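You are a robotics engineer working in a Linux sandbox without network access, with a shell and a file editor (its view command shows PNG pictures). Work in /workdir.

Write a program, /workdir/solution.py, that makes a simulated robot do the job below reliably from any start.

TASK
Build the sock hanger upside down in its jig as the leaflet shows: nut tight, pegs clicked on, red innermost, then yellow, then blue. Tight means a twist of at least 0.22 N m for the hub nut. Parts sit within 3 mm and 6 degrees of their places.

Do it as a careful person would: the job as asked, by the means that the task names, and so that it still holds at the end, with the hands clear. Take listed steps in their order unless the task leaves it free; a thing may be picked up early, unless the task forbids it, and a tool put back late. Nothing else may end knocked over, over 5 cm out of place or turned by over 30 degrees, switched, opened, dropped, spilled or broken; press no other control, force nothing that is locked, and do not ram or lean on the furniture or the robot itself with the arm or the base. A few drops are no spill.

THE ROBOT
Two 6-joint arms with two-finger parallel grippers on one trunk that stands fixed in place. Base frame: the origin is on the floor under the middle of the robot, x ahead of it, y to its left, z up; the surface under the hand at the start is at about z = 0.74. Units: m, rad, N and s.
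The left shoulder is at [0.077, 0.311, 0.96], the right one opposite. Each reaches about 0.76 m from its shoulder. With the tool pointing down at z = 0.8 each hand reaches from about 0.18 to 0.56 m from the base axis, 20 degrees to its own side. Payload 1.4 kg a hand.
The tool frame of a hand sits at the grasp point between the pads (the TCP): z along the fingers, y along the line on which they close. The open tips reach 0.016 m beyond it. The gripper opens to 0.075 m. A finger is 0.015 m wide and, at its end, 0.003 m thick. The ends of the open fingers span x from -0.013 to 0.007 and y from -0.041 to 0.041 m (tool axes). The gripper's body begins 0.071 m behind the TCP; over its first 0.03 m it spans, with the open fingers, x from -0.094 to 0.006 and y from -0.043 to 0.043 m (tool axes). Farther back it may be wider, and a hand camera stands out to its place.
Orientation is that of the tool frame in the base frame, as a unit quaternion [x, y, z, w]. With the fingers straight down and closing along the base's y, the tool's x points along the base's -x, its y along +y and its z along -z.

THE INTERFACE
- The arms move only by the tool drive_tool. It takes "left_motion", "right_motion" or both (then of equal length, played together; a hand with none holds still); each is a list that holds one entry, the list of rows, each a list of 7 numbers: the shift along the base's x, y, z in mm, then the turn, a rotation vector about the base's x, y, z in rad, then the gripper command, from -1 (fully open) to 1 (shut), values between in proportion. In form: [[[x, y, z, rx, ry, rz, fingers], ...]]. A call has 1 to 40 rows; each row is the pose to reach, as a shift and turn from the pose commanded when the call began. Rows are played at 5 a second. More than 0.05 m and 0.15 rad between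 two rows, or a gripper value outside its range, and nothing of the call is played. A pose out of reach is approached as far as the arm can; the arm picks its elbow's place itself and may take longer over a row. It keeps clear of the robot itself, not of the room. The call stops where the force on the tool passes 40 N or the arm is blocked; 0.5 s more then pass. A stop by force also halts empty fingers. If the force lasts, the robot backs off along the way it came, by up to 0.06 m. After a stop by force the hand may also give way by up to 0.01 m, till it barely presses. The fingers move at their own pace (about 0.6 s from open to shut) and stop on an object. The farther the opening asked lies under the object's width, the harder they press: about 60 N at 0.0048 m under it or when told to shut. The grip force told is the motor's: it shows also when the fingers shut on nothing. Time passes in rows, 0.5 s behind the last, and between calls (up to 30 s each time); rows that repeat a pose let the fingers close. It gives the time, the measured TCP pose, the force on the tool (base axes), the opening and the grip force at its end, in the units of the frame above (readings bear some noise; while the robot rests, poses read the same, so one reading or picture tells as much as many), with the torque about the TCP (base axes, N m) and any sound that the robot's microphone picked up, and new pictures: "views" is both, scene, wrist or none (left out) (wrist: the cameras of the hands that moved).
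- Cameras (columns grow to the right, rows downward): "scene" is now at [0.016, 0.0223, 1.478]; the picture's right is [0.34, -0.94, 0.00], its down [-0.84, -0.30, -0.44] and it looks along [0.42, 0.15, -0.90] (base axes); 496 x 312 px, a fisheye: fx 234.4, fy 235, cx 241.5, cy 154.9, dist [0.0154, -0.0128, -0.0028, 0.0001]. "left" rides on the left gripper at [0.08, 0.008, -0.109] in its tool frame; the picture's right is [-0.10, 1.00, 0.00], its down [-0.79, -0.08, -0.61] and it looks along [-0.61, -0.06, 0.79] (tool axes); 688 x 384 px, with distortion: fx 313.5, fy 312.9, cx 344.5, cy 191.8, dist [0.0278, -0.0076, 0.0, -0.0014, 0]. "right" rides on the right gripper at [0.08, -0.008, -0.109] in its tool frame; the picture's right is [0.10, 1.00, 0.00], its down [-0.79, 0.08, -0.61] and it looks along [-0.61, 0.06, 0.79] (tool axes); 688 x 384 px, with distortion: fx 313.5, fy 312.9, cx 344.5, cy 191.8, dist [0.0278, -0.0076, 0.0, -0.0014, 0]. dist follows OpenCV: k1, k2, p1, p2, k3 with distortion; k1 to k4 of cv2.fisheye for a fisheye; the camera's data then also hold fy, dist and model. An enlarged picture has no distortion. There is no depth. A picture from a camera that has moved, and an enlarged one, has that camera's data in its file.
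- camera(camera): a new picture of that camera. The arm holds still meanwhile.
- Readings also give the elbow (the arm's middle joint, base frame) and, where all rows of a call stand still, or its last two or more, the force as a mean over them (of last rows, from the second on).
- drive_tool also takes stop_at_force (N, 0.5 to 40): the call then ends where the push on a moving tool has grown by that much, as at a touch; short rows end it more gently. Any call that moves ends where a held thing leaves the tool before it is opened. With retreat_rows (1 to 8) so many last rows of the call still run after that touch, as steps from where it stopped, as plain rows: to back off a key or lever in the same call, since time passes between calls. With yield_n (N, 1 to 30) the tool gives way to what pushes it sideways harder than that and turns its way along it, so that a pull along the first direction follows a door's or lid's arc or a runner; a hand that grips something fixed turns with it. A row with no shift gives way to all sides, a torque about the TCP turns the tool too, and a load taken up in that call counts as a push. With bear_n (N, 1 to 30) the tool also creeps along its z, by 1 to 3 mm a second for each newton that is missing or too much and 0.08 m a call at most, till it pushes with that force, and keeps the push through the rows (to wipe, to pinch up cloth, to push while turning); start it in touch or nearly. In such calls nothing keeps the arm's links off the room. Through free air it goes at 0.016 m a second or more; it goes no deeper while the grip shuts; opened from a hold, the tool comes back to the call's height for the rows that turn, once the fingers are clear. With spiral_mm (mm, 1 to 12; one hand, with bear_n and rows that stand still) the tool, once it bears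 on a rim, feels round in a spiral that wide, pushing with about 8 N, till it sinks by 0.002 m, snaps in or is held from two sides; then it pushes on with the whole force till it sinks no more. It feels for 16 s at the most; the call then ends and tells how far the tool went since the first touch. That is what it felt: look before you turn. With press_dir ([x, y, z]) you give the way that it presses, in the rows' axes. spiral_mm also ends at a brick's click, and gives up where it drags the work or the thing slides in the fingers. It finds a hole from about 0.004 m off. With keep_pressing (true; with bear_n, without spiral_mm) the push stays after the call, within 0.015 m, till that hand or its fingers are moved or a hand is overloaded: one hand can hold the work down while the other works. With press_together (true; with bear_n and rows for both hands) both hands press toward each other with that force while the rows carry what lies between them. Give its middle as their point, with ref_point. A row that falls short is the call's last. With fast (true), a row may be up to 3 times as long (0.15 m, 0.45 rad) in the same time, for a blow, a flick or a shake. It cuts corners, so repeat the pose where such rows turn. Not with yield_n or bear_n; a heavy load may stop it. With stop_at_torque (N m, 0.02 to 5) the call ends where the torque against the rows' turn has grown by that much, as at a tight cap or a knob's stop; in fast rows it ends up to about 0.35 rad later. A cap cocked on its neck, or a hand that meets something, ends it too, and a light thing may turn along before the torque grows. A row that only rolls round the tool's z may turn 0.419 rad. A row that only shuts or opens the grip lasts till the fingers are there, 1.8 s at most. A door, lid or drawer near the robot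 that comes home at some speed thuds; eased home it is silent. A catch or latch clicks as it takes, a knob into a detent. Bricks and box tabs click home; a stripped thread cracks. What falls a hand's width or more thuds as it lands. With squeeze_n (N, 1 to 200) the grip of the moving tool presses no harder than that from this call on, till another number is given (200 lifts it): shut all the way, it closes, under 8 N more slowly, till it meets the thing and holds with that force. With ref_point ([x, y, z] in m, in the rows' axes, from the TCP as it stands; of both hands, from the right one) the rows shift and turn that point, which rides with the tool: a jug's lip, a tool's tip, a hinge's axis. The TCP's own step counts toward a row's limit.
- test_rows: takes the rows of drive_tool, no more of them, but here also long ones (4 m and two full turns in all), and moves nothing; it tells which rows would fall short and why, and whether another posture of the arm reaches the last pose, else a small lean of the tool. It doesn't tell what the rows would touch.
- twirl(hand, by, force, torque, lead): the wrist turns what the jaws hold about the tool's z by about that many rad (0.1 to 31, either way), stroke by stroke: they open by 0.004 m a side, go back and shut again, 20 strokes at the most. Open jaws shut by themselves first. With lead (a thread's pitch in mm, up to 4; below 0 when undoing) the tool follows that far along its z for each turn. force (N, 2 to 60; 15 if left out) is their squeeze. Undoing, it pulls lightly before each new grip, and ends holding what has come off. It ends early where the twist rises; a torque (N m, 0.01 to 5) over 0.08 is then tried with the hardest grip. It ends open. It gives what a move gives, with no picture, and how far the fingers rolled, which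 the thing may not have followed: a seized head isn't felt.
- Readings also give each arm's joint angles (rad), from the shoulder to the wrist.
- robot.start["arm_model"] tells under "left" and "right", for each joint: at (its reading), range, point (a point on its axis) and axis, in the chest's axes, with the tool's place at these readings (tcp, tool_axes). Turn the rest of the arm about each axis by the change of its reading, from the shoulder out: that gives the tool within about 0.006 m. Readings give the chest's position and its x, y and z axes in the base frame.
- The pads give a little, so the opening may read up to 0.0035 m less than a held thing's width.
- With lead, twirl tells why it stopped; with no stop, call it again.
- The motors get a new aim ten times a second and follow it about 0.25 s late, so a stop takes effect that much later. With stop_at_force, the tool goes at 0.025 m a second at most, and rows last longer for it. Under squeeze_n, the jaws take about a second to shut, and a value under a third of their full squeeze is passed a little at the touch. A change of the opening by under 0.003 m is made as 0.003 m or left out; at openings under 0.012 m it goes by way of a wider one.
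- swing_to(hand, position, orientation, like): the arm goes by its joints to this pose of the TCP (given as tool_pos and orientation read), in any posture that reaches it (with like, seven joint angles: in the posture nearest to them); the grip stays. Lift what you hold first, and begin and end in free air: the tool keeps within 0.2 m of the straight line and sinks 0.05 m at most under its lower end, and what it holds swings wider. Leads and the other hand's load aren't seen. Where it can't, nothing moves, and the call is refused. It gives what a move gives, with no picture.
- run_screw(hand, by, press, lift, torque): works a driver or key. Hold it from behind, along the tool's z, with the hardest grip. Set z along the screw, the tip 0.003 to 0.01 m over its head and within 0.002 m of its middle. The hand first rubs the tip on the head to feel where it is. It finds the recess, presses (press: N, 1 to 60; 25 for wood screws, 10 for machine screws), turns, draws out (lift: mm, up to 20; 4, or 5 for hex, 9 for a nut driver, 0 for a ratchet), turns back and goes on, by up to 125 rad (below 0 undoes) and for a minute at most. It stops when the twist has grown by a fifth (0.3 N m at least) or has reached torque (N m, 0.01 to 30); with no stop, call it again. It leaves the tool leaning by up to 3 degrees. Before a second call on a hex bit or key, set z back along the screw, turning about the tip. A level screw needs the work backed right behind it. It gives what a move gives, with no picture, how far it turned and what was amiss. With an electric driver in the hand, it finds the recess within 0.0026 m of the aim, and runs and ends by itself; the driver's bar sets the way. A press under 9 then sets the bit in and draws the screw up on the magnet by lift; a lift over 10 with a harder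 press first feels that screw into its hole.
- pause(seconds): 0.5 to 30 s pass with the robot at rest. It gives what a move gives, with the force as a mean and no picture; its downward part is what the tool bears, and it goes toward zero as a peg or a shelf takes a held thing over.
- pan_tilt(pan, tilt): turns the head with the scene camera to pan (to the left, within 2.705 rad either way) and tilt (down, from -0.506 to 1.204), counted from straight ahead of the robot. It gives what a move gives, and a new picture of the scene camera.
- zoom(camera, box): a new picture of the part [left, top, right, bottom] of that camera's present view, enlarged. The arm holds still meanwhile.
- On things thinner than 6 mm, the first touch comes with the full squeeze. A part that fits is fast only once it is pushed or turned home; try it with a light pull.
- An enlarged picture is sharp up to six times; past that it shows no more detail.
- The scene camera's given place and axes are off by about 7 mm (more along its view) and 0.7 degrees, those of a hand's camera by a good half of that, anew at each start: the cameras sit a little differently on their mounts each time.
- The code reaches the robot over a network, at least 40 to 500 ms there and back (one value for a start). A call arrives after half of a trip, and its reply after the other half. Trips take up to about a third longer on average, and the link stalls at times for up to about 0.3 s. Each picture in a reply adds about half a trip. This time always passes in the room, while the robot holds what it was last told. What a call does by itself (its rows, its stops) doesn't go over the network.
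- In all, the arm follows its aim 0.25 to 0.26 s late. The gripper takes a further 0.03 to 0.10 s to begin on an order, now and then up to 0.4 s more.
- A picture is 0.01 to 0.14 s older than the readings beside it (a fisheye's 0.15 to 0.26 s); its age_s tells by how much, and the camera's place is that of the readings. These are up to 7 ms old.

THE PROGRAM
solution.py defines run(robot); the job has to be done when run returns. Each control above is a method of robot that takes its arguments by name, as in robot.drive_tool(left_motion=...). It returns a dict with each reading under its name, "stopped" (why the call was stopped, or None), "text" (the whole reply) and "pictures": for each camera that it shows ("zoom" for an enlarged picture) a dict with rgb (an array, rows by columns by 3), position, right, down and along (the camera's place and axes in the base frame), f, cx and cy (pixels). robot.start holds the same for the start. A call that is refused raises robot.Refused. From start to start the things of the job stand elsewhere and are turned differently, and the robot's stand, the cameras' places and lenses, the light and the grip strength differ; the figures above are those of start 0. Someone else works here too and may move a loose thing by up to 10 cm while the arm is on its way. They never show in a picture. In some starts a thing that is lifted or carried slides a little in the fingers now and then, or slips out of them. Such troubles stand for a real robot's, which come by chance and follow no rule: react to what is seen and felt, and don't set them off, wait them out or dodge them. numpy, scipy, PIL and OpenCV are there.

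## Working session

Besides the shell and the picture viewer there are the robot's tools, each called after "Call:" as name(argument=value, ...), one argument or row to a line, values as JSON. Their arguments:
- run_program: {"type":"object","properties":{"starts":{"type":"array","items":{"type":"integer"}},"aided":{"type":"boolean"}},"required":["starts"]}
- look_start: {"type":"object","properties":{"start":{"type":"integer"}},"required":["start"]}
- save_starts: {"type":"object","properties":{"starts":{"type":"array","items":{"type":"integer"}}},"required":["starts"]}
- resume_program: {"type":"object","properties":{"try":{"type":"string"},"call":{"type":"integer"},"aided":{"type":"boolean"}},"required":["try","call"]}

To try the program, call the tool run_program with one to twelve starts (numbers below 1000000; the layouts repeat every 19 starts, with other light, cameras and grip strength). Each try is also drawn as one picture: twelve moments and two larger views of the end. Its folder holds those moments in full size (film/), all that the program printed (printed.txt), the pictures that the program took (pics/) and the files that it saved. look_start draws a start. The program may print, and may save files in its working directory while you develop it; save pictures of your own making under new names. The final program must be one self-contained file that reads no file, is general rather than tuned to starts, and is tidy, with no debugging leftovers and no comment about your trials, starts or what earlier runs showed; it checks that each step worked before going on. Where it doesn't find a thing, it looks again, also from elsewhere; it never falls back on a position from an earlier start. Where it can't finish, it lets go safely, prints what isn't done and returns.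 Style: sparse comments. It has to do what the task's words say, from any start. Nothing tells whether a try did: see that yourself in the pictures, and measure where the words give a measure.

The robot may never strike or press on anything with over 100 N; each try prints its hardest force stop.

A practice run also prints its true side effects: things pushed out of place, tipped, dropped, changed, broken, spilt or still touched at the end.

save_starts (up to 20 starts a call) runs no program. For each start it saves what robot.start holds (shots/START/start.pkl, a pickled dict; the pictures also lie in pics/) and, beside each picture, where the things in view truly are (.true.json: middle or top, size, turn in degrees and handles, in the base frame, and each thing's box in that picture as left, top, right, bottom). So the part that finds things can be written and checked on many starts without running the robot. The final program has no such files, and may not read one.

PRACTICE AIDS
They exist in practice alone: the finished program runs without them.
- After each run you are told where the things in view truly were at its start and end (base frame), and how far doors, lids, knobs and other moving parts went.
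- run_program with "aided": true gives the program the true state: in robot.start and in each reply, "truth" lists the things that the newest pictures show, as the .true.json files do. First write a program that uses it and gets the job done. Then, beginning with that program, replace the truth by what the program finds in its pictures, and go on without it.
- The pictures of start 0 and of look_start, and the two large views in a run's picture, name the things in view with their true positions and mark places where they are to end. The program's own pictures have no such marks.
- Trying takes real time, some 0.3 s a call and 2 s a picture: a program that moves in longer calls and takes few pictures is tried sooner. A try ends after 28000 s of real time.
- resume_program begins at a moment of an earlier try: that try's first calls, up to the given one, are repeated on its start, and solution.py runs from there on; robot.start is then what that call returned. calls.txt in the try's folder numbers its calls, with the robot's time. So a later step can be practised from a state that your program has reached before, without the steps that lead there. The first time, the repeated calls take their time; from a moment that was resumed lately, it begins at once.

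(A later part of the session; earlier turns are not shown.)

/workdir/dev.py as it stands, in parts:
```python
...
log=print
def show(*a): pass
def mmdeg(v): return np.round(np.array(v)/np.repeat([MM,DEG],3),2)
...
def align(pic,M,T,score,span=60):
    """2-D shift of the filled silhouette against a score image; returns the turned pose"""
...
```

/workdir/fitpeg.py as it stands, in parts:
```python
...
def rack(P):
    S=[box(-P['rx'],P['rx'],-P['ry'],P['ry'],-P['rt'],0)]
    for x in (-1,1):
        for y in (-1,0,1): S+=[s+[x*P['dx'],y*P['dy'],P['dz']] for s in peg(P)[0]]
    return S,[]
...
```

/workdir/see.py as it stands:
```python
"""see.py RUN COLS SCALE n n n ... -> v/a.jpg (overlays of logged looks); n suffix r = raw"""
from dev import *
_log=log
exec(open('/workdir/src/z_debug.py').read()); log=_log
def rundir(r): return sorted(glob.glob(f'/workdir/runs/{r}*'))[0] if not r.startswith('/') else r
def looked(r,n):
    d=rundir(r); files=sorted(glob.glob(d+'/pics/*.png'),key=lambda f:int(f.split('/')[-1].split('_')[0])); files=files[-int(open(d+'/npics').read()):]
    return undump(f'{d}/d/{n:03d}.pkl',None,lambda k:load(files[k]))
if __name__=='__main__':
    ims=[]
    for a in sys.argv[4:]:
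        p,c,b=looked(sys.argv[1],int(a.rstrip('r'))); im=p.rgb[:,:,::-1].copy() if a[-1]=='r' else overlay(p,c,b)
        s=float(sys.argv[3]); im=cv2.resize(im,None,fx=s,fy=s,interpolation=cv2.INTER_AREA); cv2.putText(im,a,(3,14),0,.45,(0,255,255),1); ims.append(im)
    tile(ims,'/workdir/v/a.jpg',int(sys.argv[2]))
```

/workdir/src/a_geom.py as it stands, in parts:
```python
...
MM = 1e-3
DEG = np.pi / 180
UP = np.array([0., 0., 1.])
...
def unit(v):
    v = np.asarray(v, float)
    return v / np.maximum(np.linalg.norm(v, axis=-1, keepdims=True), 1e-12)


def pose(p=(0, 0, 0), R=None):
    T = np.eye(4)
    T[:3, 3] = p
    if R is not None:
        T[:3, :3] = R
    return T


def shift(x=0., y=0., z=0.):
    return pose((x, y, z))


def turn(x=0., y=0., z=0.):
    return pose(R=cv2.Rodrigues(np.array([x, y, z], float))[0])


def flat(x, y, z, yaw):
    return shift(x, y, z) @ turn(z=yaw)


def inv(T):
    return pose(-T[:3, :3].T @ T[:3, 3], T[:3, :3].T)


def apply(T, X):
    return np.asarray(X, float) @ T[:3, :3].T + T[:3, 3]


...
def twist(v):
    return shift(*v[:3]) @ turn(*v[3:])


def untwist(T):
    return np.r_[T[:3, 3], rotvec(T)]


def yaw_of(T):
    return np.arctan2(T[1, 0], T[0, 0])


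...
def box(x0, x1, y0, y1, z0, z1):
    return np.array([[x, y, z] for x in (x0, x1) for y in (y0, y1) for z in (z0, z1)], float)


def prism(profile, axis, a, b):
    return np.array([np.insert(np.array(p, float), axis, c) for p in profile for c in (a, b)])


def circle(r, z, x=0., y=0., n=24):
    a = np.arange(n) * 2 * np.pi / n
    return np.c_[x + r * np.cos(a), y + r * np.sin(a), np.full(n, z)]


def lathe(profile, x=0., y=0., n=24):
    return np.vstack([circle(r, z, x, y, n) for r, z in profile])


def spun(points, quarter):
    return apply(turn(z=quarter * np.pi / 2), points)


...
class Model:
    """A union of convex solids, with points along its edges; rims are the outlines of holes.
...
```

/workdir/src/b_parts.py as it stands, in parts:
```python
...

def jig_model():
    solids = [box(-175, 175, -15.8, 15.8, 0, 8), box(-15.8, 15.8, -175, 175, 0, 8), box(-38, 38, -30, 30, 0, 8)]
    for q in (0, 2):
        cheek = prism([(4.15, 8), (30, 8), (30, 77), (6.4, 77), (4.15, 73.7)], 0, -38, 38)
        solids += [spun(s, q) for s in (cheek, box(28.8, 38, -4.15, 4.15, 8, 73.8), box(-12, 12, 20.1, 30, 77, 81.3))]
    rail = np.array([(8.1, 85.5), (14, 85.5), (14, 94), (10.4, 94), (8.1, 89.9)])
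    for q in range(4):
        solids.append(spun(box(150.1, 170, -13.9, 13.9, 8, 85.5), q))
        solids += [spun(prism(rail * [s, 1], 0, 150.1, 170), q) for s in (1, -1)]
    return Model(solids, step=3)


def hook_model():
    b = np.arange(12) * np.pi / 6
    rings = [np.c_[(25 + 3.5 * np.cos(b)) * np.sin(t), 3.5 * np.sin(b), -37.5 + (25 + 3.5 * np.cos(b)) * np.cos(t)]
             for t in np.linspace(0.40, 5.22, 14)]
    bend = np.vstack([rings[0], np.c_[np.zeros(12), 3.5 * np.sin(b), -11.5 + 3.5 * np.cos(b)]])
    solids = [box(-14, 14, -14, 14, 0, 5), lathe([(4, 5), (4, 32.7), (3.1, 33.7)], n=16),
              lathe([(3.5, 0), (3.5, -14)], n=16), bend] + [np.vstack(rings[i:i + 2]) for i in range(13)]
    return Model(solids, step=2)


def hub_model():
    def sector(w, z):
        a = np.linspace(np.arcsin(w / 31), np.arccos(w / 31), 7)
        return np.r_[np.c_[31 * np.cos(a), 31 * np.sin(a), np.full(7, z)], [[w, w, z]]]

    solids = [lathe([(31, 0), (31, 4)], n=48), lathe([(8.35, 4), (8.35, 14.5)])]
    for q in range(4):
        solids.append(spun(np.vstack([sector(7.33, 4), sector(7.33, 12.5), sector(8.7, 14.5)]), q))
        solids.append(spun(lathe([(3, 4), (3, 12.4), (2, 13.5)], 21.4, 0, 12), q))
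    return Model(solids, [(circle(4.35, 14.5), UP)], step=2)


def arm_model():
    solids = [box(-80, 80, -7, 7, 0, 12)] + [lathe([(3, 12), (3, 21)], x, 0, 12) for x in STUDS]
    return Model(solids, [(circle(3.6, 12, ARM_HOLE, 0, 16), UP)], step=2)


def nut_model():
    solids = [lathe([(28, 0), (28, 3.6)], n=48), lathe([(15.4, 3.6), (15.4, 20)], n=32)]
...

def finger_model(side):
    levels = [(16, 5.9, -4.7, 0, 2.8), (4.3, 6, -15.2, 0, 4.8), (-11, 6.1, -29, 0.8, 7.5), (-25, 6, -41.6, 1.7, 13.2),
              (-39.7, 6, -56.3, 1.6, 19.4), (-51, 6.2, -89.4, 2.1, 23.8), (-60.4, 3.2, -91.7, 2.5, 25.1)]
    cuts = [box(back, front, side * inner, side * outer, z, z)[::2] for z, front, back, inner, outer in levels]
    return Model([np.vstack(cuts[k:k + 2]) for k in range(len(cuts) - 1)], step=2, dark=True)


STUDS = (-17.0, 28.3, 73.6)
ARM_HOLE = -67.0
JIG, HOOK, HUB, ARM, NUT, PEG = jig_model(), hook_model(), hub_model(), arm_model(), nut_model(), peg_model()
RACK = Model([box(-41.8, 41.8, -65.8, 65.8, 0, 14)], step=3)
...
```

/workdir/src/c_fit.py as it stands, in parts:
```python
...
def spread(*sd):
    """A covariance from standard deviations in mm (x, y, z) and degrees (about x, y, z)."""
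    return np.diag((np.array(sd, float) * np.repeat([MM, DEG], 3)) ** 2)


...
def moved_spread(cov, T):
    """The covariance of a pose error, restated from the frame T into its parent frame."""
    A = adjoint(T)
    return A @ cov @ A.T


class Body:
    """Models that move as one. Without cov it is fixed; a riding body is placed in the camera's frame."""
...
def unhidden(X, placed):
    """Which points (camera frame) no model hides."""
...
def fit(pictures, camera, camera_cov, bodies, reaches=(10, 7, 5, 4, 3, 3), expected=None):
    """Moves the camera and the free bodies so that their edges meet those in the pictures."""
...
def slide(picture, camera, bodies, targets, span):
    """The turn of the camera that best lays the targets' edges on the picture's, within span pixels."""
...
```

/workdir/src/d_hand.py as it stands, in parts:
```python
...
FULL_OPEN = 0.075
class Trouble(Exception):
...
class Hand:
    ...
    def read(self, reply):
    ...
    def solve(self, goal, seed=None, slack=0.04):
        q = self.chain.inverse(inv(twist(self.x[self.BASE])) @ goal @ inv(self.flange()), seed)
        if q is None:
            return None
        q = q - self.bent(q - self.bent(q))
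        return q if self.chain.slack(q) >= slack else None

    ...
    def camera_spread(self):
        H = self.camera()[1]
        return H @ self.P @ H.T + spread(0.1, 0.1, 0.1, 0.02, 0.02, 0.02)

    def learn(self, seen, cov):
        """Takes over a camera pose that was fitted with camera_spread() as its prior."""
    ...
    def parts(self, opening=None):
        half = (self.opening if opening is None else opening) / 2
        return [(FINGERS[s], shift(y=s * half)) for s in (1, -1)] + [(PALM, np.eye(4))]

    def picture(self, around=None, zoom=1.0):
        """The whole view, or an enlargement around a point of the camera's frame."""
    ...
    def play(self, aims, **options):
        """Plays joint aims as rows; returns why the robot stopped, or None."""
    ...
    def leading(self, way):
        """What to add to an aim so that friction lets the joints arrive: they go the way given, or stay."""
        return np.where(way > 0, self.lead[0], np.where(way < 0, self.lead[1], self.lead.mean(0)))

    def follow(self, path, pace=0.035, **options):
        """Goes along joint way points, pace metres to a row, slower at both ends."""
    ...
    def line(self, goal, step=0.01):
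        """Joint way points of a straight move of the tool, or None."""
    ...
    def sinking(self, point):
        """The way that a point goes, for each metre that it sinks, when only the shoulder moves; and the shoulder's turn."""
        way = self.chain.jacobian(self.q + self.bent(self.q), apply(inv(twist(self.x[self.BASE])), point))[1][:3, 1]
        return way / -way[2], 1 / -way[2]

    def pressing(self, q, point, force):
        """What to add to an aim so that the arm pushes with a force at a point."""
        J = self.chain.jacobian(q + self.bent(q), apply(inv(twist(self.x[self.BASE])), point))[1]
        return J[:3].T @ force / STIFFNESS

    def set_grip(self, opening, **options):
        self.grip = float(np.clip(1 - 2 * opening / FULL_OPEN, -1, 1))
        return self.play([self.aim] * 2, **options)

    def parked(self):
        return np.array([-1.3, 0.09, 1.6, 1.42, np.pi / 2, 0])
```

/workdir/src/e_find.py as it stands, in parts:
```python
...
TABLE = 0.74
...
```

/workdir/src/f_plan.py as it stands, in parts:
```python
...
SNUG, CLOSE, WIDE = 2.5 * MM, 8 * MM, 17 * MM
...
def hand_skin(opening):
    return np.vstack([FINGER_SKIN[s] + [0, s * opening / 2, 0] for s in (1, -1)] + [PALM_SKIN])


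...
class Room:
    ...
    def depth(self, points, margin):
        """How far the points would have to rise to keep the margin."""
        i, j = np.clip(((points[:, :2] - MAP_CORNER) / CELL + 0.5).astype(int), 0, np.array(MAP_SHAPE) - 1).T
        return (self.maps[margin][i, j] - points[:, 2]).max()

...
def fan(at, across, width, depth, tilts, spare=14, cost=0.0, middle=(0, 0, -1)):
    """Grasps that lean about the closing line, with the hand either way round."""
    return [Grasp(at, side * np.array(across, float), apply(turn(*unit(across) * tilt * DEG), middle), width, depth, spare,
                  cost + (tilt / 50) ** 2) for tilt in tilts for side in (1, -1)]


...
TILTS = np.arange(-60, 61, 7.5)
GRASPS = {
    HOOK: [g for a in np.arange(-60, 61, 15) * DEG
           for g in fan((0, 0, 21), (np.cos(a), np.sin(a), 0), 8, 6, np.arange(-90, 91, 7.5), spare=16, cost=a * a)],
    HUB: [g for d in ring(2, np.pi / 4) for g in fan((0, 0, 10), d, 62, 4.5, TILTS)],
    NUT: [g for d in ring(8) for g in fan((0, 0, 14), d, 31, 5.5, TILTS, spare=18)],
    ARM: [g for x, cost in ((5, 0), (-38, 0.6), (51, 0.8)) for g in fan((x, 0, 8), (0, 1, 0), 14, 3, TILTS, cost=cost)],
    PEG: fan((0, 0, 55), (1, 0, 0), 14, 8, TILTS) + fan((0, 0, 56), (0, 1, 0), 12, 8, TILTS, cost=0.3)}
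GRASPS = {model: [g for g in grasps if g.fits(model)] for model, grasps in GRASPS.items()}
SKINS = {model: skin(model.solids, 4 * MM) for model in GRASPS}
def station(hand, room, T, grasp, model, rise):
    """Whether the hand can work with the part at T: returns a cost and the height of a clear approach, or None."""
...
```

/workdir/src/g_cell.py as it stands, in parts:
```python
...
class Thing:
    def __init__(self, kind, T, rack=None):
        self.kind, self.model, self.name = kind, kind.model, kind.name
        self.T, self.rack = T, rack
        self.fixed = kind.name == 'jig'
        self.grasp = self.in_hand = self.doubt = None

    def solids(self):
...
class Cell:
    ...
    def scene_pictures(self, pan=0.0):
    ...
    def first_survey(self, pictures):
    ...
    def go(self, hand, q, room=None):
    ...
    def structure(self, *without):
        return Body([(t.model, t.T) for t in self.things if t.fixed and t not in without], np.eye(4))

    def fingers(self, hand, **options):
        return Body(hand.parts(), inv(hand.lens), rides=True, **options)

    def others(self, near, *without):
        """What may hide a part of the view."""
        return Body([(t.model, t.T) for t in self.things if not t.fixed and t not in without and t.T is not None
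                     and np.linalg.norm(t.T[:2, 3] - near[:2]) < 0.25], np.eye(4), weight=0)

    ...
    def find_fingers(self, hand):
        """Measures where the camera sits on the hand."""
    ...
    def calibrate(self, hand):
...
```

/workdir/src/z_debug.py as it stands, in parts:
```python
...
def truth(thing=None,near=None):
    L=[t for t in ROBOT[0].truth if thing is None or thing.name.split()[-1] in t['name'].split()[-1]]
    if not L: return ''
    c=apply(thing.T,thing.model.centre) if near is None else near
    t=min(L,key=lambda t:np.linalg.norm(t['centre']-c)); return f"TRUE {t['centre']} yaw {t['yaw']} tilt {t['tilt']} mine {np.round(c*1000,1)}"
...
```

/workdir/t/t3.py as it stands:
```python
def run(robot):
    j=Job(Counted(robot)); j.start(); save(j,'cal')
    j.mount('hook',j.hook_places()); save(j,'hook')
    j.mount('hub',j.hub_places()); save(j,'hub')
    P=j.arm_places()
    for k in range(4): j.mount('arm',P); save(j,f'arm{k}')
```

View /workdir/v/b.jpg

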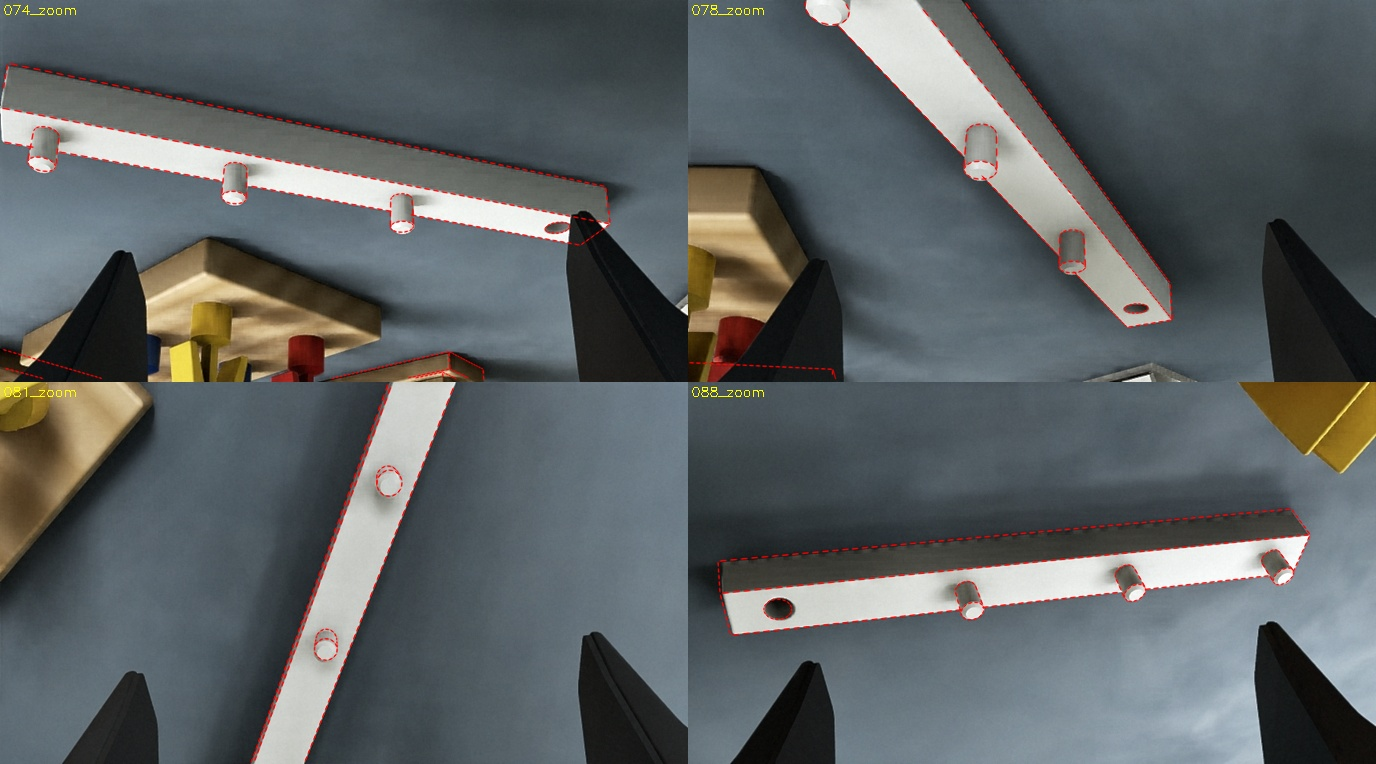

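```bash
cd /workdir && python3 - <<'E'
s=open('src/b_parts.py').read()
a=s.index('def jig_model'); b=s.index('def finger_model')
s=s[:a]+'''def jig_model():
    solids = [box(-175, 175, -15.9, 15.9, 0, 9), box(-15.9, 15.9, -175, 175, 0, 9), box(-38, 38, -30, 30, 0, 9)]
    for q in (0, 2):
        cheek = prism([(4.15, 9), (30, 9), (30, 78), (6.5, 78), (4.15, 74.8)], 0, -38, 38)
        solids += [spun(s, q) for s in (cheek, box(28.9, 38, -4.15, 4.15, 9, 74.8), box(-11.6, 11.6, 20.1, 30, 78, 83))]
    rail = np.array([(8.1, 86.5), (13.85, 86.5), (13.85, 95), (10.35, 95), (8.1, 90.9)])
    for q in range(4):
        solids.append(spun(box(150.4, 170, -13.85, 13.85, 9, 86.5), q))
        solids += [spun(prism(rail * [s, 1], 0, 150.4, 170), q) for s in (1, -1)]
    return Model(solids, step=3)


def hook_model():
    b = np.arange(12) * np.pi / 6
    rings = [np.c_[(24 + 3.45 * np.cos(b)) * np.sin(t), 3.45 * np.sin(b), -36 + (24 + 3.45 * np.cos(b)) * np.cos(t)]
             for t in np.linspace(0.41, 5.23, 14)]
    bend = np.vstack([rings[0], np.c_[np.zeros(12), 3.45 * np.sin(b), -11.8 + 3.45 * np.cos(b)]])
    solids = [box(-13.6, 13.6, -13.6, 13.6, 0, 4.8), lathe([(4, 4.8), (4, 32), (3, 33)], n=16),
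              lathe([(3.45, 0), (3.45, -14.3)], n=16), bend] + [np.vstack(rings[i:i + 2]) for i in range(13)]
    return Model(solids, step=2)


def hub_model():
    def sector(w, z):
        a = np.linspace(np.arcsin(w / 32), np.arccos(w / 32), 7)
        return np.r_[np.c_[32 * np.cos(a), 32 * np.sin(a), np.full(7, z)], [[w, w, z]]]

    solids = [lathe([(32, 0), (32, 4)], n=48), lathe([(8.6, 4), (8.6, 15.1)])]
    for q in range(4):
        solids.append(spun(np.vstack([sector(7.6, 4), sector(7.6, 13), sector(8.95, 15.1)]), q))
        solids.append(spun(lathe([(3, 4), (3, 13.1), (2.1, 14)], HUB_PIN, 0, 12), q))
    return Model(solids, [(circle(4.55, 15.1), UP)], step=2)


def arm_model():
    solids = [box(-80, 80, -7, 7, 0, 12)] + [lathe([(2.95, 12), (2.95, 20.2), (2.2, 21)], x, 0, 12) for x in STUDS]
    return Model(solids, [(circle(3.45, 12, ARM_HOLE, 0, 16), UP)], step=2)


def nut_model():
    solids = [lathe([(29, 0), (29, 3)], n=48), lathe([(16, 3), (16, 20)], n=32)]
    return Model(solids, [(circle(4.2, 20), UP)], step=2)


def peg_model():
    solids = [lathe([(6.9, 0), (6.9, 12.3)], n=16), box(-1.5, 1.5, -2.8, 2.8, 12.3, 44.2)]
    for q in (0, 2):
        solids.append(spun(prism([(9.5, 16.8), (12.3, 16.8), (7.3, 44.2), (1.3, 44.2)], 1, -5.9, 5.9), q))
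        solids.append(spun(prism([(0, 44.2), (7.3, 44.2), (6.35, 66), (3.95, 74.1), (0, 69.8)], 1, -5.9, 5.9), q))
    solids.append(lathe([(3.25, -6.35), (3.25, 6.35)], n=12)[:, [0, 2, 1]] + [0, 0, 43.3])
    return Model(solids, step=2)


'''+s[b:]
s=s.replace("STUDS = (-17.0, 28.3, 73.6)\nARM_HOLE = -67.0\n","STUDS, ARM_HOLE, HUB_PIN = (-20, 25, 70), -68, 22\n")
open('src/b_parts.py','w').write(s)

s=open('src/f_plan.py').read()
s=s.replace("fan((0, 0, 10), d, 62, 4.5, TILTS)","fan((0, 0, 10), d, 64, 4.5, TILTS)").replace("fan((0, 0, 14), d, 31, 5.5, TILTS, spare=18)","fan((0, 0, 13.5), d, 32, 6, TILTS, spare=18)")
s=s.replace("((5, 0), (-38, 0.6), (51, 0.8))","((-38, 0), (-10, 0.2), (20, 0.6), (45, 1.0))")
open('src/f_plan.py','w').write(s)

s=open('src/g_cell.py').read()
s=s.replace("        self.grasp = self.in_hand = self.doubt = None\n","        self.grasp = self.in_hand = self.doubt = None\n")
open('src/g_cell.py','w').write(s)

s=open('src/d_hand.py').read()
s=s.replace('''    def set_grip(self''','''    def relax(self):
        self.play([self.q + self.leading(np.zeros(6))] * 2)

    def push(self, goal, point, force, rows=5, hold=2):
        """Goes straight to the goal while a push at a point grows to the force; the push lasts."""
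        path = self.line(goal, 0.004)
        if path is None:
            raise Trouble('a pose is out of reach')
        change = path[-1] - self.q
        lead = self.leading(np.where(np.abs(change) > 0.004, change, 0))
        first, load = self.aim - self.q, self.pressing(path[-1], point, force)
        qs = np.array([self.q] + path)
        aims = []
        for part in np.linspace(0, 1, max(rows, len(path)) + 1)[1:]:
            q = np.array([np.interp(part, np.linspace(0, 1, len(qs)), column) for column in qs.T])
            aims.append(q + lead + (first - lead) * (1 - part) ** 2 + load * part)
        return self.play(aims + aims[-1:] * hold)

    def set_grip(self''')
open('src/d_hand.py','w').write(s)
E
cat > src/h_hold.py <<'E'


# ---------------------------------------------------------------- picking up and putting down

class Lost(Trouble):
    """A thing is not where it should be."""


def in_frame(cov, frame, T):
    """A covariance of the pose T, given along the axes of another frame."""
    return moved_spread(cov, inv(T) @ frame)


def draw_from(rng, cov, scale=1.0):
    return twist(scale * rng.multivariate_normal(np.zeros(6), cov))


def surprise(T, prior, cov):
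    v = untwist(inv(prior) @ T)
    return v @ np.linalg.solve(cov, v)


def slipping(thing, mm, degrees):
    """How a held thing may have shifted: it slides along the pads, and a round one rolls between them."""
    cov = in_frame(spread(mm, 0.3, mm, 0.5, degrees, 0.5), shift(z=0.009), thing.in_hand)
    return cov + spread(0, 0, 0, 0, 0, 2 * degrees * (thing.model in (HOOK, HUB)))


class Handler(Cell):
    def look(self, hand, subjects, movers, close=None, rough=False):
        """Fits the camera, the subjects (bodies that stand for the movers) and what the hand holds to new pictures."""
        pictures = [hand.picture()]
        expected, cov = hand.camera()[0], hand.camera_spread()
        if close is not None:
            pictures.append(hand.picture(apply(inv(expected), close), 2.6))
        bodies = subjects + [self.structure(*movers), self.fingers(hand, weight=0), self.others(hand.tool()[:3, 3], *movers)]
        held = self.find_held(hand, pictures, expected, bodies) if hand.held else None
        bodies += [held] if held else []
        best, rng, scores = None, np.random.default_rng(0), []
        for attempt in range(12):
            scale = min(1, 0.5 * max(0, attempt - 1))
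            camera = expected @ draw_from(rng, cov, 1.5 * scale)
            for b in subjects:
                b.T = b.prior @ draw_from(rng, b.cov, scale)
                if rough:
                    self.slide_body(pictures[0], camera, bodies, b, 45)
            if rough or attempt:
                camera = fit(pictures[:1], camera, 2 * cov, bodies, (24, 18, 12, 9), expected)[0]
            camera, seen_cov = fit(pictures, camera, cov, bodies, (10, 7, 5, 4, 3, 3), expected)
            shown = [b for b in bodies if b.seen > 15]
            scores.append(sum((b.match - 0.3) * b.seen for b in shown) - 0.3 * surprise(camera, expected, cov))
            if scores[-1] == max(scores):
                best = camera, seen_cov, [dict(vars(b)) for b in bodies]
            if all(b.match > 0.62 for b in shown) or sum(s > 0.97 * max(scores) for s in scores) > 2:
                break
        camera, seen_cov, states = best
        for b, state in zip(bodies, states):
            vars(b).update(state)
        log('  look', mmdeg(untwist(inv(expected) @ camera)), ' '.join(f'{b.match:.2f}/{b.seen:.0f}' for b in bodies if b.weight), attempt,  # DEBUG
            *[mmdeg(untwist(inv(b.prior) @ b.T)) for b in subjects])  # DEBUG
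        for p in pictures: show(p, camera, bodies, 'look')  # DEBUG
        if all(b.match > 0.45 for b in bodies if b.seen > 15):
            hand.learn(camera, seen_cov)
        if held:
            log('    held', mmdeg(untwist(inv(hand.held.in_hand) @ hand.lens @ held.T)), 'sd', mmdeg(np.sqrt(np.diag(held.post))))  # DEBUG
            hand.held.in_hand = hand.lens @ held.T

    def slide_body(self, picture, camera, bodies, body, span):
        """Shifts a body, level, to where its edges fit best."""
        centre = np.mean([apply(body.T @ T, m.centre) for m, T in body.parts], axis=0)
        ray = camera[:3, :3] @ apply(inv(camera @ slide(picture, camera, bodies, [body], span)), centre)
        body.T = pose(camera[:3, 3] + ray * (centre[2] - camera[2, 3]) / ray[2] - centre) @ body.T

    def find_held(self, hand, pictures, camera, bodies):
        """The held thing as a body that rides with the camera; it is searched for if it has slid."""
        thing = hand.held
        if hand.opening < thing.grasp.width / 2:
            hand.held = None
            raise Lost(f'the {thing.name} slipped out of the fingers')
        rng, found = np.random.default_rng(0), []
        for attempt in range(25):
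            size = min(attempt, 6)
            body = Body(thing.model, inv(hand.lens) @ thing.in_hand, slipping(thing, 1 + 1.5 * size, 2 + 3 * size), rides=True)
            around = [body, self.fingers(hand, weight=0)]
            if attempt:
                body.T = body.prior @ draw_from(rng, body.cov, 0.7 * (attempt > 1))
                fit(pictures[:1], camera, np.eye(6), around, (30, 22, 16, 12, 9))
            fit(pictures, camera, np.eye(6), around, (10, 7, 5, 4, 3))
            found.append(((body.match - 0.3) * body.seen, body))
            if body.match > 0.58:
                break
        body = max(found, key=lambda f: f[0])[1]
        if attempt: log('    slid?', attempt, round(body.match, 2), round(found[0][1].match, 2))  # DEBUG
        return body

    def find_loose(self, hand, thing, rough):
        """Looks at a thing from close by; a peg in a rack is found by way of its rack."""
        group = [t for t in self.things if thing.rack and thing.rack in (t, t.rack)] or [thing]
        centre = np.mean([apply(t.T, t.model.centre) for t in group], axis=0)
        frame = pose(np.r_[centre[:2], TABLE])
        doubt = spread(10, 10, 0.3, 0.2, 0.2, 3) if rough else spread(2, 2, 0.3, 0.2, 0.2, 2)
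        body = Body([(t.model, inv(frame) @ t.T) for t in group], frame, doubt)
        self.look(hand, [body], group, rough=rough)
        if body.match < 0.45 or body.seen < 15:
            raise Lost(f'the {thing.name} is not where it was')
        for t in group:
            t.T = body.T @ inv(frame) @ t.T

    def move(self, hand, goal, pace=0.02):
        path = hand.line(goal)
        if path is None:
            raise Trouble('a pose is out of reach')
        return hand.follow(path, pace)

    def pick(self, hand, thing, grasp, height):
        hand.grip = 1 - 2 * grasp.opening / FULL_OPEN
        self.go(hand, hand.solve(shift(z=height) @ thing.T @ grasp.T, slack=0))
        for rough in (True, False, False):
            self.find_loose(hand, thing, rough)
            hover = shift(z=height) @ thing.T @ grasp.T
            miss = untwist(inv(hover) @ hand.tool())
            log('  hover miss', mmdeg(miss))  # DEBUG
            if np.abs(miss[:3]).max() < 5 * MM and np.abs(miss[3:]).max() < 3 * DEG:
                break
            self.move(hand, hover)
        self.move(hand, thing.T @ grasp.T, 0.012)
        hand.align(np.eye(4), thing.T @ grasp.T, (1.2, 1.0, 1.2, 1.5, 1.5, 1.5), 6)
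        log('  at grasp', mmdeg(untwist(inv(thing.T @ grasp.T) @ hand.tool())), hand.nudges)  # DEBUG
        self.find_loose(hand, thing, False)
        hand.set_grip(0)
        off = untwist(inv(hand.tool()) @ thing.T @ grasp.T) * [1, 0, 1, 0, 1, 0]
        log('  gripped', hand.opening / MM, mmdeg(off), 'moved', mmdeg(untwist(inv(thing.T @ grasp.T) @ hand.tool())))  # DEBUG
        if abs(hand.opening + 1.5 * MM - grasp.width) > 3.5 * MM:
            hand.set_grip(grasp.opening)
            self.move(hand, shift(z=height) @ hand.tool())
            raise Lost(f'the {thing.name} was not caught')
        thing.grasp, thing.in_hand = grasp, twist(off) @ inv(grasp.T)
        hand.held, thing.T, thing.rack = thing, None, None
        self.move(hand, shift(z=height) @ hand.tool(), 0.015)

    def carry(self, hand, goal):
        q = hand.solve(goal @ inv(hand.held.in_hand), slack=0)
        if q is None:
            raise Trouble('a pose is out of reach')
        self.go(hand, q)

    def peephole(self, hand, hover, spot):
        """The nearest pose to the hovering one from which neither the hand nor its load hides the spot."""
        thing, room = hand.held, self.room()
        points = np.vstack([hand_skin(hand.opening), apply(thing.in_hand, SKINS[thing.model])])
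        marks = spot + np.vstack([circle(5, 0, n=6), circle(5, -9, n=6)]) * MM
        for far, way, rise in product((0, 0.012, 0.024, 0.036, 0.05), np.arange(8) * np.pi / 4, (0, 0.02)):
            T = shift(far * np.cos(way), far * np.sin(way), rise) @ hover
            tool = T @ inv(thing.in_hand)
            back = inv(tool @ hand.lens)
            X = apply(back, marks)
            placed = [(thing.model, back @ T)] + [(m, back @ tool @ offset) for m, offset in hand.parts()]
            if (np.abs(X[:, :2] / X[:, 2:]) < (0.9, 0.56)).all() and unhidden(X, placed).all() \
                    and room.depth(apply(tool, points), CLOSE) < 0 and hand.solve(tool, hand.q) is not None:
                return T
        return hover

    def aim_at(self, hand, goal, mouth, lift, gap, tolerance):
        """Holds the thing's mouth a gap over where it will engage, on the arc along which the shoulder lowers it."""
        target = shift(z=lift) @ goal @ pose(mouth)
        way = hand.sinking(target[:3, 3])[0]
        frame = pose(target[:3, 3] - gap * way, turn(*np.cross(UP, -unit(way)))[:3, :3] @ goal[:3, :3])
        point = hand.held.in_hand @ pose(mouth, goal[:3, :3].T @ frame[:3, :3])
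        before = untwist(inv(frame) @ hand.tool() @ point)
        if np.linalg.norm(before[:2]) > 8 * MM:
            self.move(hand, shift(z=0.008) @ frame @ inv(point), 0.012)
        if np.linalg.norm(before[:3]) > 5 * MM:
            self.move(hand, frame @ inv(point), 0.01)
        hand.align(point, frame, tolerance)
        log('  aim', mmdeg(before), '->', mmdeg(untwist(inv(frame) @ hand.tool() @ point)), hand.nudges)  # DEBUG
        return np.abs(before / np.repeat([MM, DEG], 3) / tolerance).max()

    def offset(self, hand, goal):
        return untwist(inv(goal) @ hand.tool() @ hand.held.in_hand)

    def height(self, hand, goal, mouth):
        return apply(hand.tool() @ hand.held.in_hand, mouth)[2] - apply(goal, mouth)[2]

    def sink(self, hand, goal, mouth, height):
        """Lowers the held thing by the shoulder alone till its mouth is so high over the goal, or meets something."""
        q = hand.q.copy()
        q[1] += hand.sinking(apply(hand.tool() @ hand.held.in_hand, mouth))[1] * (self.height(hand, goal, mouth) - height)
        rest, push = hand.leading(np.zeros(6)), hand.leading(np.eye(6)[1])
        first = hand.q + rest + 0.8 * (push - rest)
        hand.play([first + (q + push - first) * k / 4 for k in (0, 1, 2, 3, 4, 4)])
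        log('  sunk', mmdeg(self.offset(hand, goal)), hand.force)  # DEBUG

    def press(self, hand, goal, mouth, height, force):
        hand.push(shift(z=height) @ goal @ inv(hand.held.in_hand), apply(goal, mouth), -force * UP)
        log('  pressed', force, mmdeg(self.offset(hand, goal)), hand.force)  # DEBUG
        return self.height(hand, goal, mouth)

    def release(self, hand, height):
        thing = hand.held
        hand.relax()
        thing.T, hand.held = hand.tool() @ thing.in_hand, None
        hand.set_grip(thing.grasp.opening)
        self.move(hand, shift(z=height) @ hand.tool(), 0.015)
        return thing
E
cat > src/i_job.py <<'E'


# ---------------------------------------------------------------- the job

class Seat:
    """How a part goes on: its mouth engages so many mm above its place, and the hand comes in from `rise` mm above."""

    def __init__(self, mouth, lift, rise, tolerance, doubt):
        self.mouth, self.lift, self.rise = np.array(mouth) * MM, lift * MM, rise * MM
        self.tolerance, self.doubt = np.array(tolerance), spread(*doubt)


SEATS = {HOOK: Seat((0, 0, -63), 63, 80, (1.2, 0.7, 2.5, 1, 1.5, 1), (0.8, 0.6, 0.15, 0.2, 0.2, 1)),
         HUB: Seat((0, 0, 0), 28, 44, (0.4, 0.4, 2, 1, 1, 0.8), (0.7, 0.7, 0.15, 0.3, 0.3, 2)),
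         ARM: Seat((ARM_HOLE, 0, 0), 10, 28, (0.45, 0.45, 2, 1.2, 0.8, 0.5), (0.5, 0.5, 0.15, 0.4, 0.1, 0.2)),
         NUT: Seat((0, 0, 0), 12, 30, (0.4, 0.4, 2, 0.8, 0.8, 10), (0.5, 0.5, 0.3, 0.3, 0.3, 1)),
         PEG: Seat((0, 0, 0), 9, 26, (0.4, 0.4, 2, 1, 1, 1.5), (0.5, 0.5, 0.3, 0.5, 0.5, 2))}
HOPS = [(0, 0)] * 2 + [p[:2] for p in circle(1.3, 0, n=5)] + [p[:2] for p in circle(2.4, 0, n=7)]


def quarter(k):
    return turn(z=k * np.pi / 2)


class Job(Handler):
    def named(self, name, fixed):
        return [t for t in self.things if t.name == name and t.fixed == fixed]

    def stations(self, room, model, poses, rise):
        """For each hand and grasp that can serve one of the poses: cost, height of approach, and which pose."""
        found = {}
        for hand, grasp in product(self.hands, GRASPS[model]):
            ways = [(*way, k) for k, T in enumerate(poses) for way in [station(hand, room, T, grasp, model, rise)] if way]
            if ways:
                found[hand, grasp] = min(ways)
        return found

    def blind(self, hand, grasp, model):
        """Whether the hand's camera misses the mouth of a part that is held this way."""
        back = inv(grasp.T @ hand.lens)
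        X = apply(back, [SEATS[model].mouth - 0.004 * UP])
        return abs(X[0, 1] / X[0, 2]) > 0.58 or not unhidden(X, [(m, back @ grasp.T @ T) for m, T in hand.parts(grasp.width)])[0]

    def choose(self, things, places):
        """The best way to bring one of the things to one of the places (each a list of equivalent poses)."""
        model, room = things[0].model, self.room()
        picks = [self.stations(self.room(t), model, [t.T], 0.03) for t in things]
        puts = [self.stations(room, model, poses, SEATS[model].rise) for poses in places]
        costs, ways = np.full((len(picks), len(puts)), 50.0), {}
        for (i, pick), (j, put) in product(enumerate(picks), enumerate(puts)):
            for key in pick.keys() & put.keys():
                cost = pick[key][0] + put[key][0] + key[1].cost + 0.7 * self.blind(*key, model)
                if cost < costs[i, j]:
                    costs[i, j], ways[i, j] = cost, key
        pairs = [p for p in zip(*linear_sum_assignment(costs)) if p in ways]
        if not pairs:
            return None
        i, j = max(pairs, key=lambda p: (ways[p][0] is self.active, places[p[1]][0][0, 3]))
        key = ways[i, j]
        return things[i], j, puts[j][key][2], *key, picks[i][key][1], puts[j][key][1]

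    def use(self, hand):
        if self.active not in (None, hand):
            self.go(self.active, self.active.parked())
        self.active = hand

    def look_at_seat(self, hand, base, close=None):
        """Measures the part that the next one goes on."""
        if base is None:
            return self.look(hand, [], [], close)
        body = Body(base.model, base.T, base.doubt)
        self.look(hand, [body], [base], close)
        if body.match > 0.45:
            base.T, base.doubt = body.T, body.post + 0.05 * SEATS[base.model].doubt

    def engage(self, hand, place, base, height):
        """Brings the held part's mouth onto what it goes on."""
        model = hand.held.model
        seat = SEATS[model]
        if base:
            base.doubt = SEATS[base.model].doubt
        for attempt, hop in enumerate(HOPS):
            def aim():
                return self.aim_at(hand, shift(*np.array(hop) * MM) @ place(), seat.mouth, seat.lift, 4 * MM, seat.tolerance)

            spot = apply(shift(z=seat.lift) @ place(), seat.mouth)
            if attempt < 2:
                hover = shift(z=height) @ place()
                peep = attempt or model in (HUB, NUT)
                self.carry(hand, self.peephole(hand, hover, spot) if peep else hover)
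                self.look_at_seat(hand, base, spot if peep else None)
            aim()
            for _ in range(3):
                self.look_at_seat(hand, base, spot)
                if aim() < 2.5:
                    break
            self.sink(hand, place(), seat.mouth, seat.lift - 4 * MM)
            if model is NUT or self.press(hand, place(), seat.mouth, seat.lift - 6 * MM, 2) < seat.lift - 3 * MM:
                return
            log('  MISSED')  # DEBUG
            self.move(hand, shift(z=0.012) @ hand.tool(), 0.008)
            if base:
                base.doubt = SEATS[base.model].doubt
        raise Trouble(f'the {hand.held.name} would not go on')

    def check(self, hand, thing, goal):
        body = Body(thing.model, goal, spread(1, 1, 2, 2, 2, 3))
        self.look(hand, [body], [thing], apply(goal, thing.model.centre))
        thing.T, thing.fixed = body.T, True
        log('  PLACED', thing.name, mmdeg(untwist(inv(goal) @ body.T)), round(body.match, 2), truth(thing))  # DEBUG
        body = Body(thing.model, goal, SEATS[thing.model].doubt)
        self.look(hand, [body], [thing])
        thing.T = body.T

    def mount(self, name, places):
        """places: for each free place, the part that it is on and functions that give its equivalent poses."""
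        plan = self.choose(self.named(name, False), [[f() for f in poses] for _, poses in places])
        if plan is None:
            raise Trouble('no plan')
        thing, j, k, hand, grasp, low, high = plan
        base, place = places[j][0], places[j][1][k]
        log('MOUNT', name, hand.side, 'place', j, k, 'heights', round(low, 3), round(high, 3), 'at', grasp.T[:3, 3] / MM, 'tilt', np.arccos(-(place() @ grasp.T)[2, 2]) / DEG)  # DEBUG
        self.use(hand)
        self.pick(hand, thing, grasp, low)
        self.engage(hand, place, base, high)
        self.finish(hand, place)
        self.release(hand, 0.035)
        self.check(hand, thing, place())
        del places[j]

    def finish(self, hand, place):
        self.press(hand, place(), SEATS[hand.held.model].mouth, 0, 3)

    def start(self):
        self.active = None
        for hand in self.hands:
            self.find_fingers(hand)
            hand.follow([hand.parked()])
        self.first_survey(self.scene_pictures())
        for hand in self.hands[::-1]:
            self.use(hand)
            self.calibrate(hand)

    def hook_places(self):
        return [(None, [lambda k=k: self.jig.T @ shift(z=0.078) @ quarter(k) for k in (0, 2)])]

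    def on_stem(self, z, k):
        hook = self.named('hook', True)[0]
        return flat(*apply(hook.T, [0, 0, 0.03])[:2], TABLE + z, yaw_of(self.jig.T)) @ quarter(k)

    def hub_places(self):
        return [(self.named('hook', True)[0], [lambda k=k: self.on_stem(0.083, k) for k in range(4)])]

    def arm_place(self, k):
        hub = self.named('hub', True)[0]
        cradle = apply(self.jig.T @ quarter(k), [0.16, 0, 0])
        pin = min((apply(hub.T @ quarter(j), np.array([HUB_PIN, 0, 14]) * MM) for j in range(4)), key=lambda p: np.linalg.norm(p - cradle))
        return flat(*pin[:2], TABLE + 0.087, np.arctan2(*(cradle - pin)[1::-1])) @ shift(x=-ARM_HOLE * MM)

    def arm_places(self):
        return [(self.named('hub', True)[0], [lambda k=k: self.arm_place(k)]) for k in range(4)]
E
python3 build.py t/t3.py; python3 -c "
from dev import *
print({k:len(v) for k,v in zip('hook hub nut arm peg'.split(),GRASPS.values())})"
```

```text
{'hook': 418, 'hub': 68, 'nut': 256, 'arm': 125, 'peg': 68}
```

Call:
run_program(
  starts=[11],
  aided=true,
)

```text
start 11: the program ran to its end; ended at 407 s after 204 calls; force stops 0; side effects: none; picture: runs/021_start11/film.png
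truly, at the start (base frame, m): hanger hook middle [0.272, 0.231, 0.751], turned -15.0 degrees; hanger hub middle [0.268, -0.206, 0.747], turned 33.0 degrees; hanger arm middle [0.381, 0.5, 0.75], turned -154.0 degrees; hanger arm middle [0.499, -0.308, 0.75], turned 71.0 degrees; hanger arm middle [0.472, 0.264, 0.75], turned 163.0 degrees; hanger arm middle [0.558, -0.466, 0.75], turned 71.0 degrees; hub nut middle [0.277, 0.006, 0.75], turned 48.0 degrees; hanger peg middle [0.466, 0.152, 0.791], turned -43.0 degrees; hanger peg middle [0.398, -0.31, 0.791], turned -20.0 degrees; hanger peg middle [0.37, -0.254, 0.791], turned -20.0 degrees; hanger peg middle [0.406, 0.088, 0.791], turned -43.0 degrees; hanger peg middle [0.341, -0.337, 0.791], turned -20.0 degrees; hanger peg middle [0.403, 0.151, 0.791], turned -43.0 degrees; hanger peg middle [0.383, -0.352, 0.791], turned -20.0 degrees; hanger peg middle [0.373, 0.118, 0.791], turned -43.0 degrees; hanger peg middle [0.413, -0.269, 0.791], turned -20.0 degrees
truly, at the end (base frame, m): hanger hook middle [0.405, -0.02, 0.803], turned 130.0 degrees; hanger hub middle [0.405, -0.02, 0.83], turned -51.0 degrees; hanger arm middle [0.337, -0.078, 0.837], turned -139.0 degrees; hanger arm middle [0.475, 0.037, 0.837], turned 39.0 degrees; hanger arm middle [0.347, 0.049, 0.837], turned 130.0 degrees; hanger arm middle [0.463, -0.089, 0.837], turned -49.0 degrees; hub nut middle [0.277, 0.006, 0.75], turned 48.0 degrees; hanger peg middle [0.398, -0.31, 0.791], turned -20.0 degrees; hanger peg middle [0.37, -0.254, 0.791], turned -20.0 degrees; hanger peg middle [0.406, 0.088, 0.791], turned -43.0 degrees; hanger peg middle [0.341, -0.337, 0.791], turned -20.0 degrees; hanger peg middle [0.403, 0.151, 0.791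], turned -43.0 degrees; hanger peg middle [0.383, -0.352, 0.791], turned -20.0 degrees; hanger peg middle [0.373, 0.118, 0.791], turned -43.0 degrees; hanger peg middle [0.413, -0.269, 0.791], turned -20.0 degrees; hanger peg middle [0.356, -0.295, 0.791], turned -20.0 degrees
```

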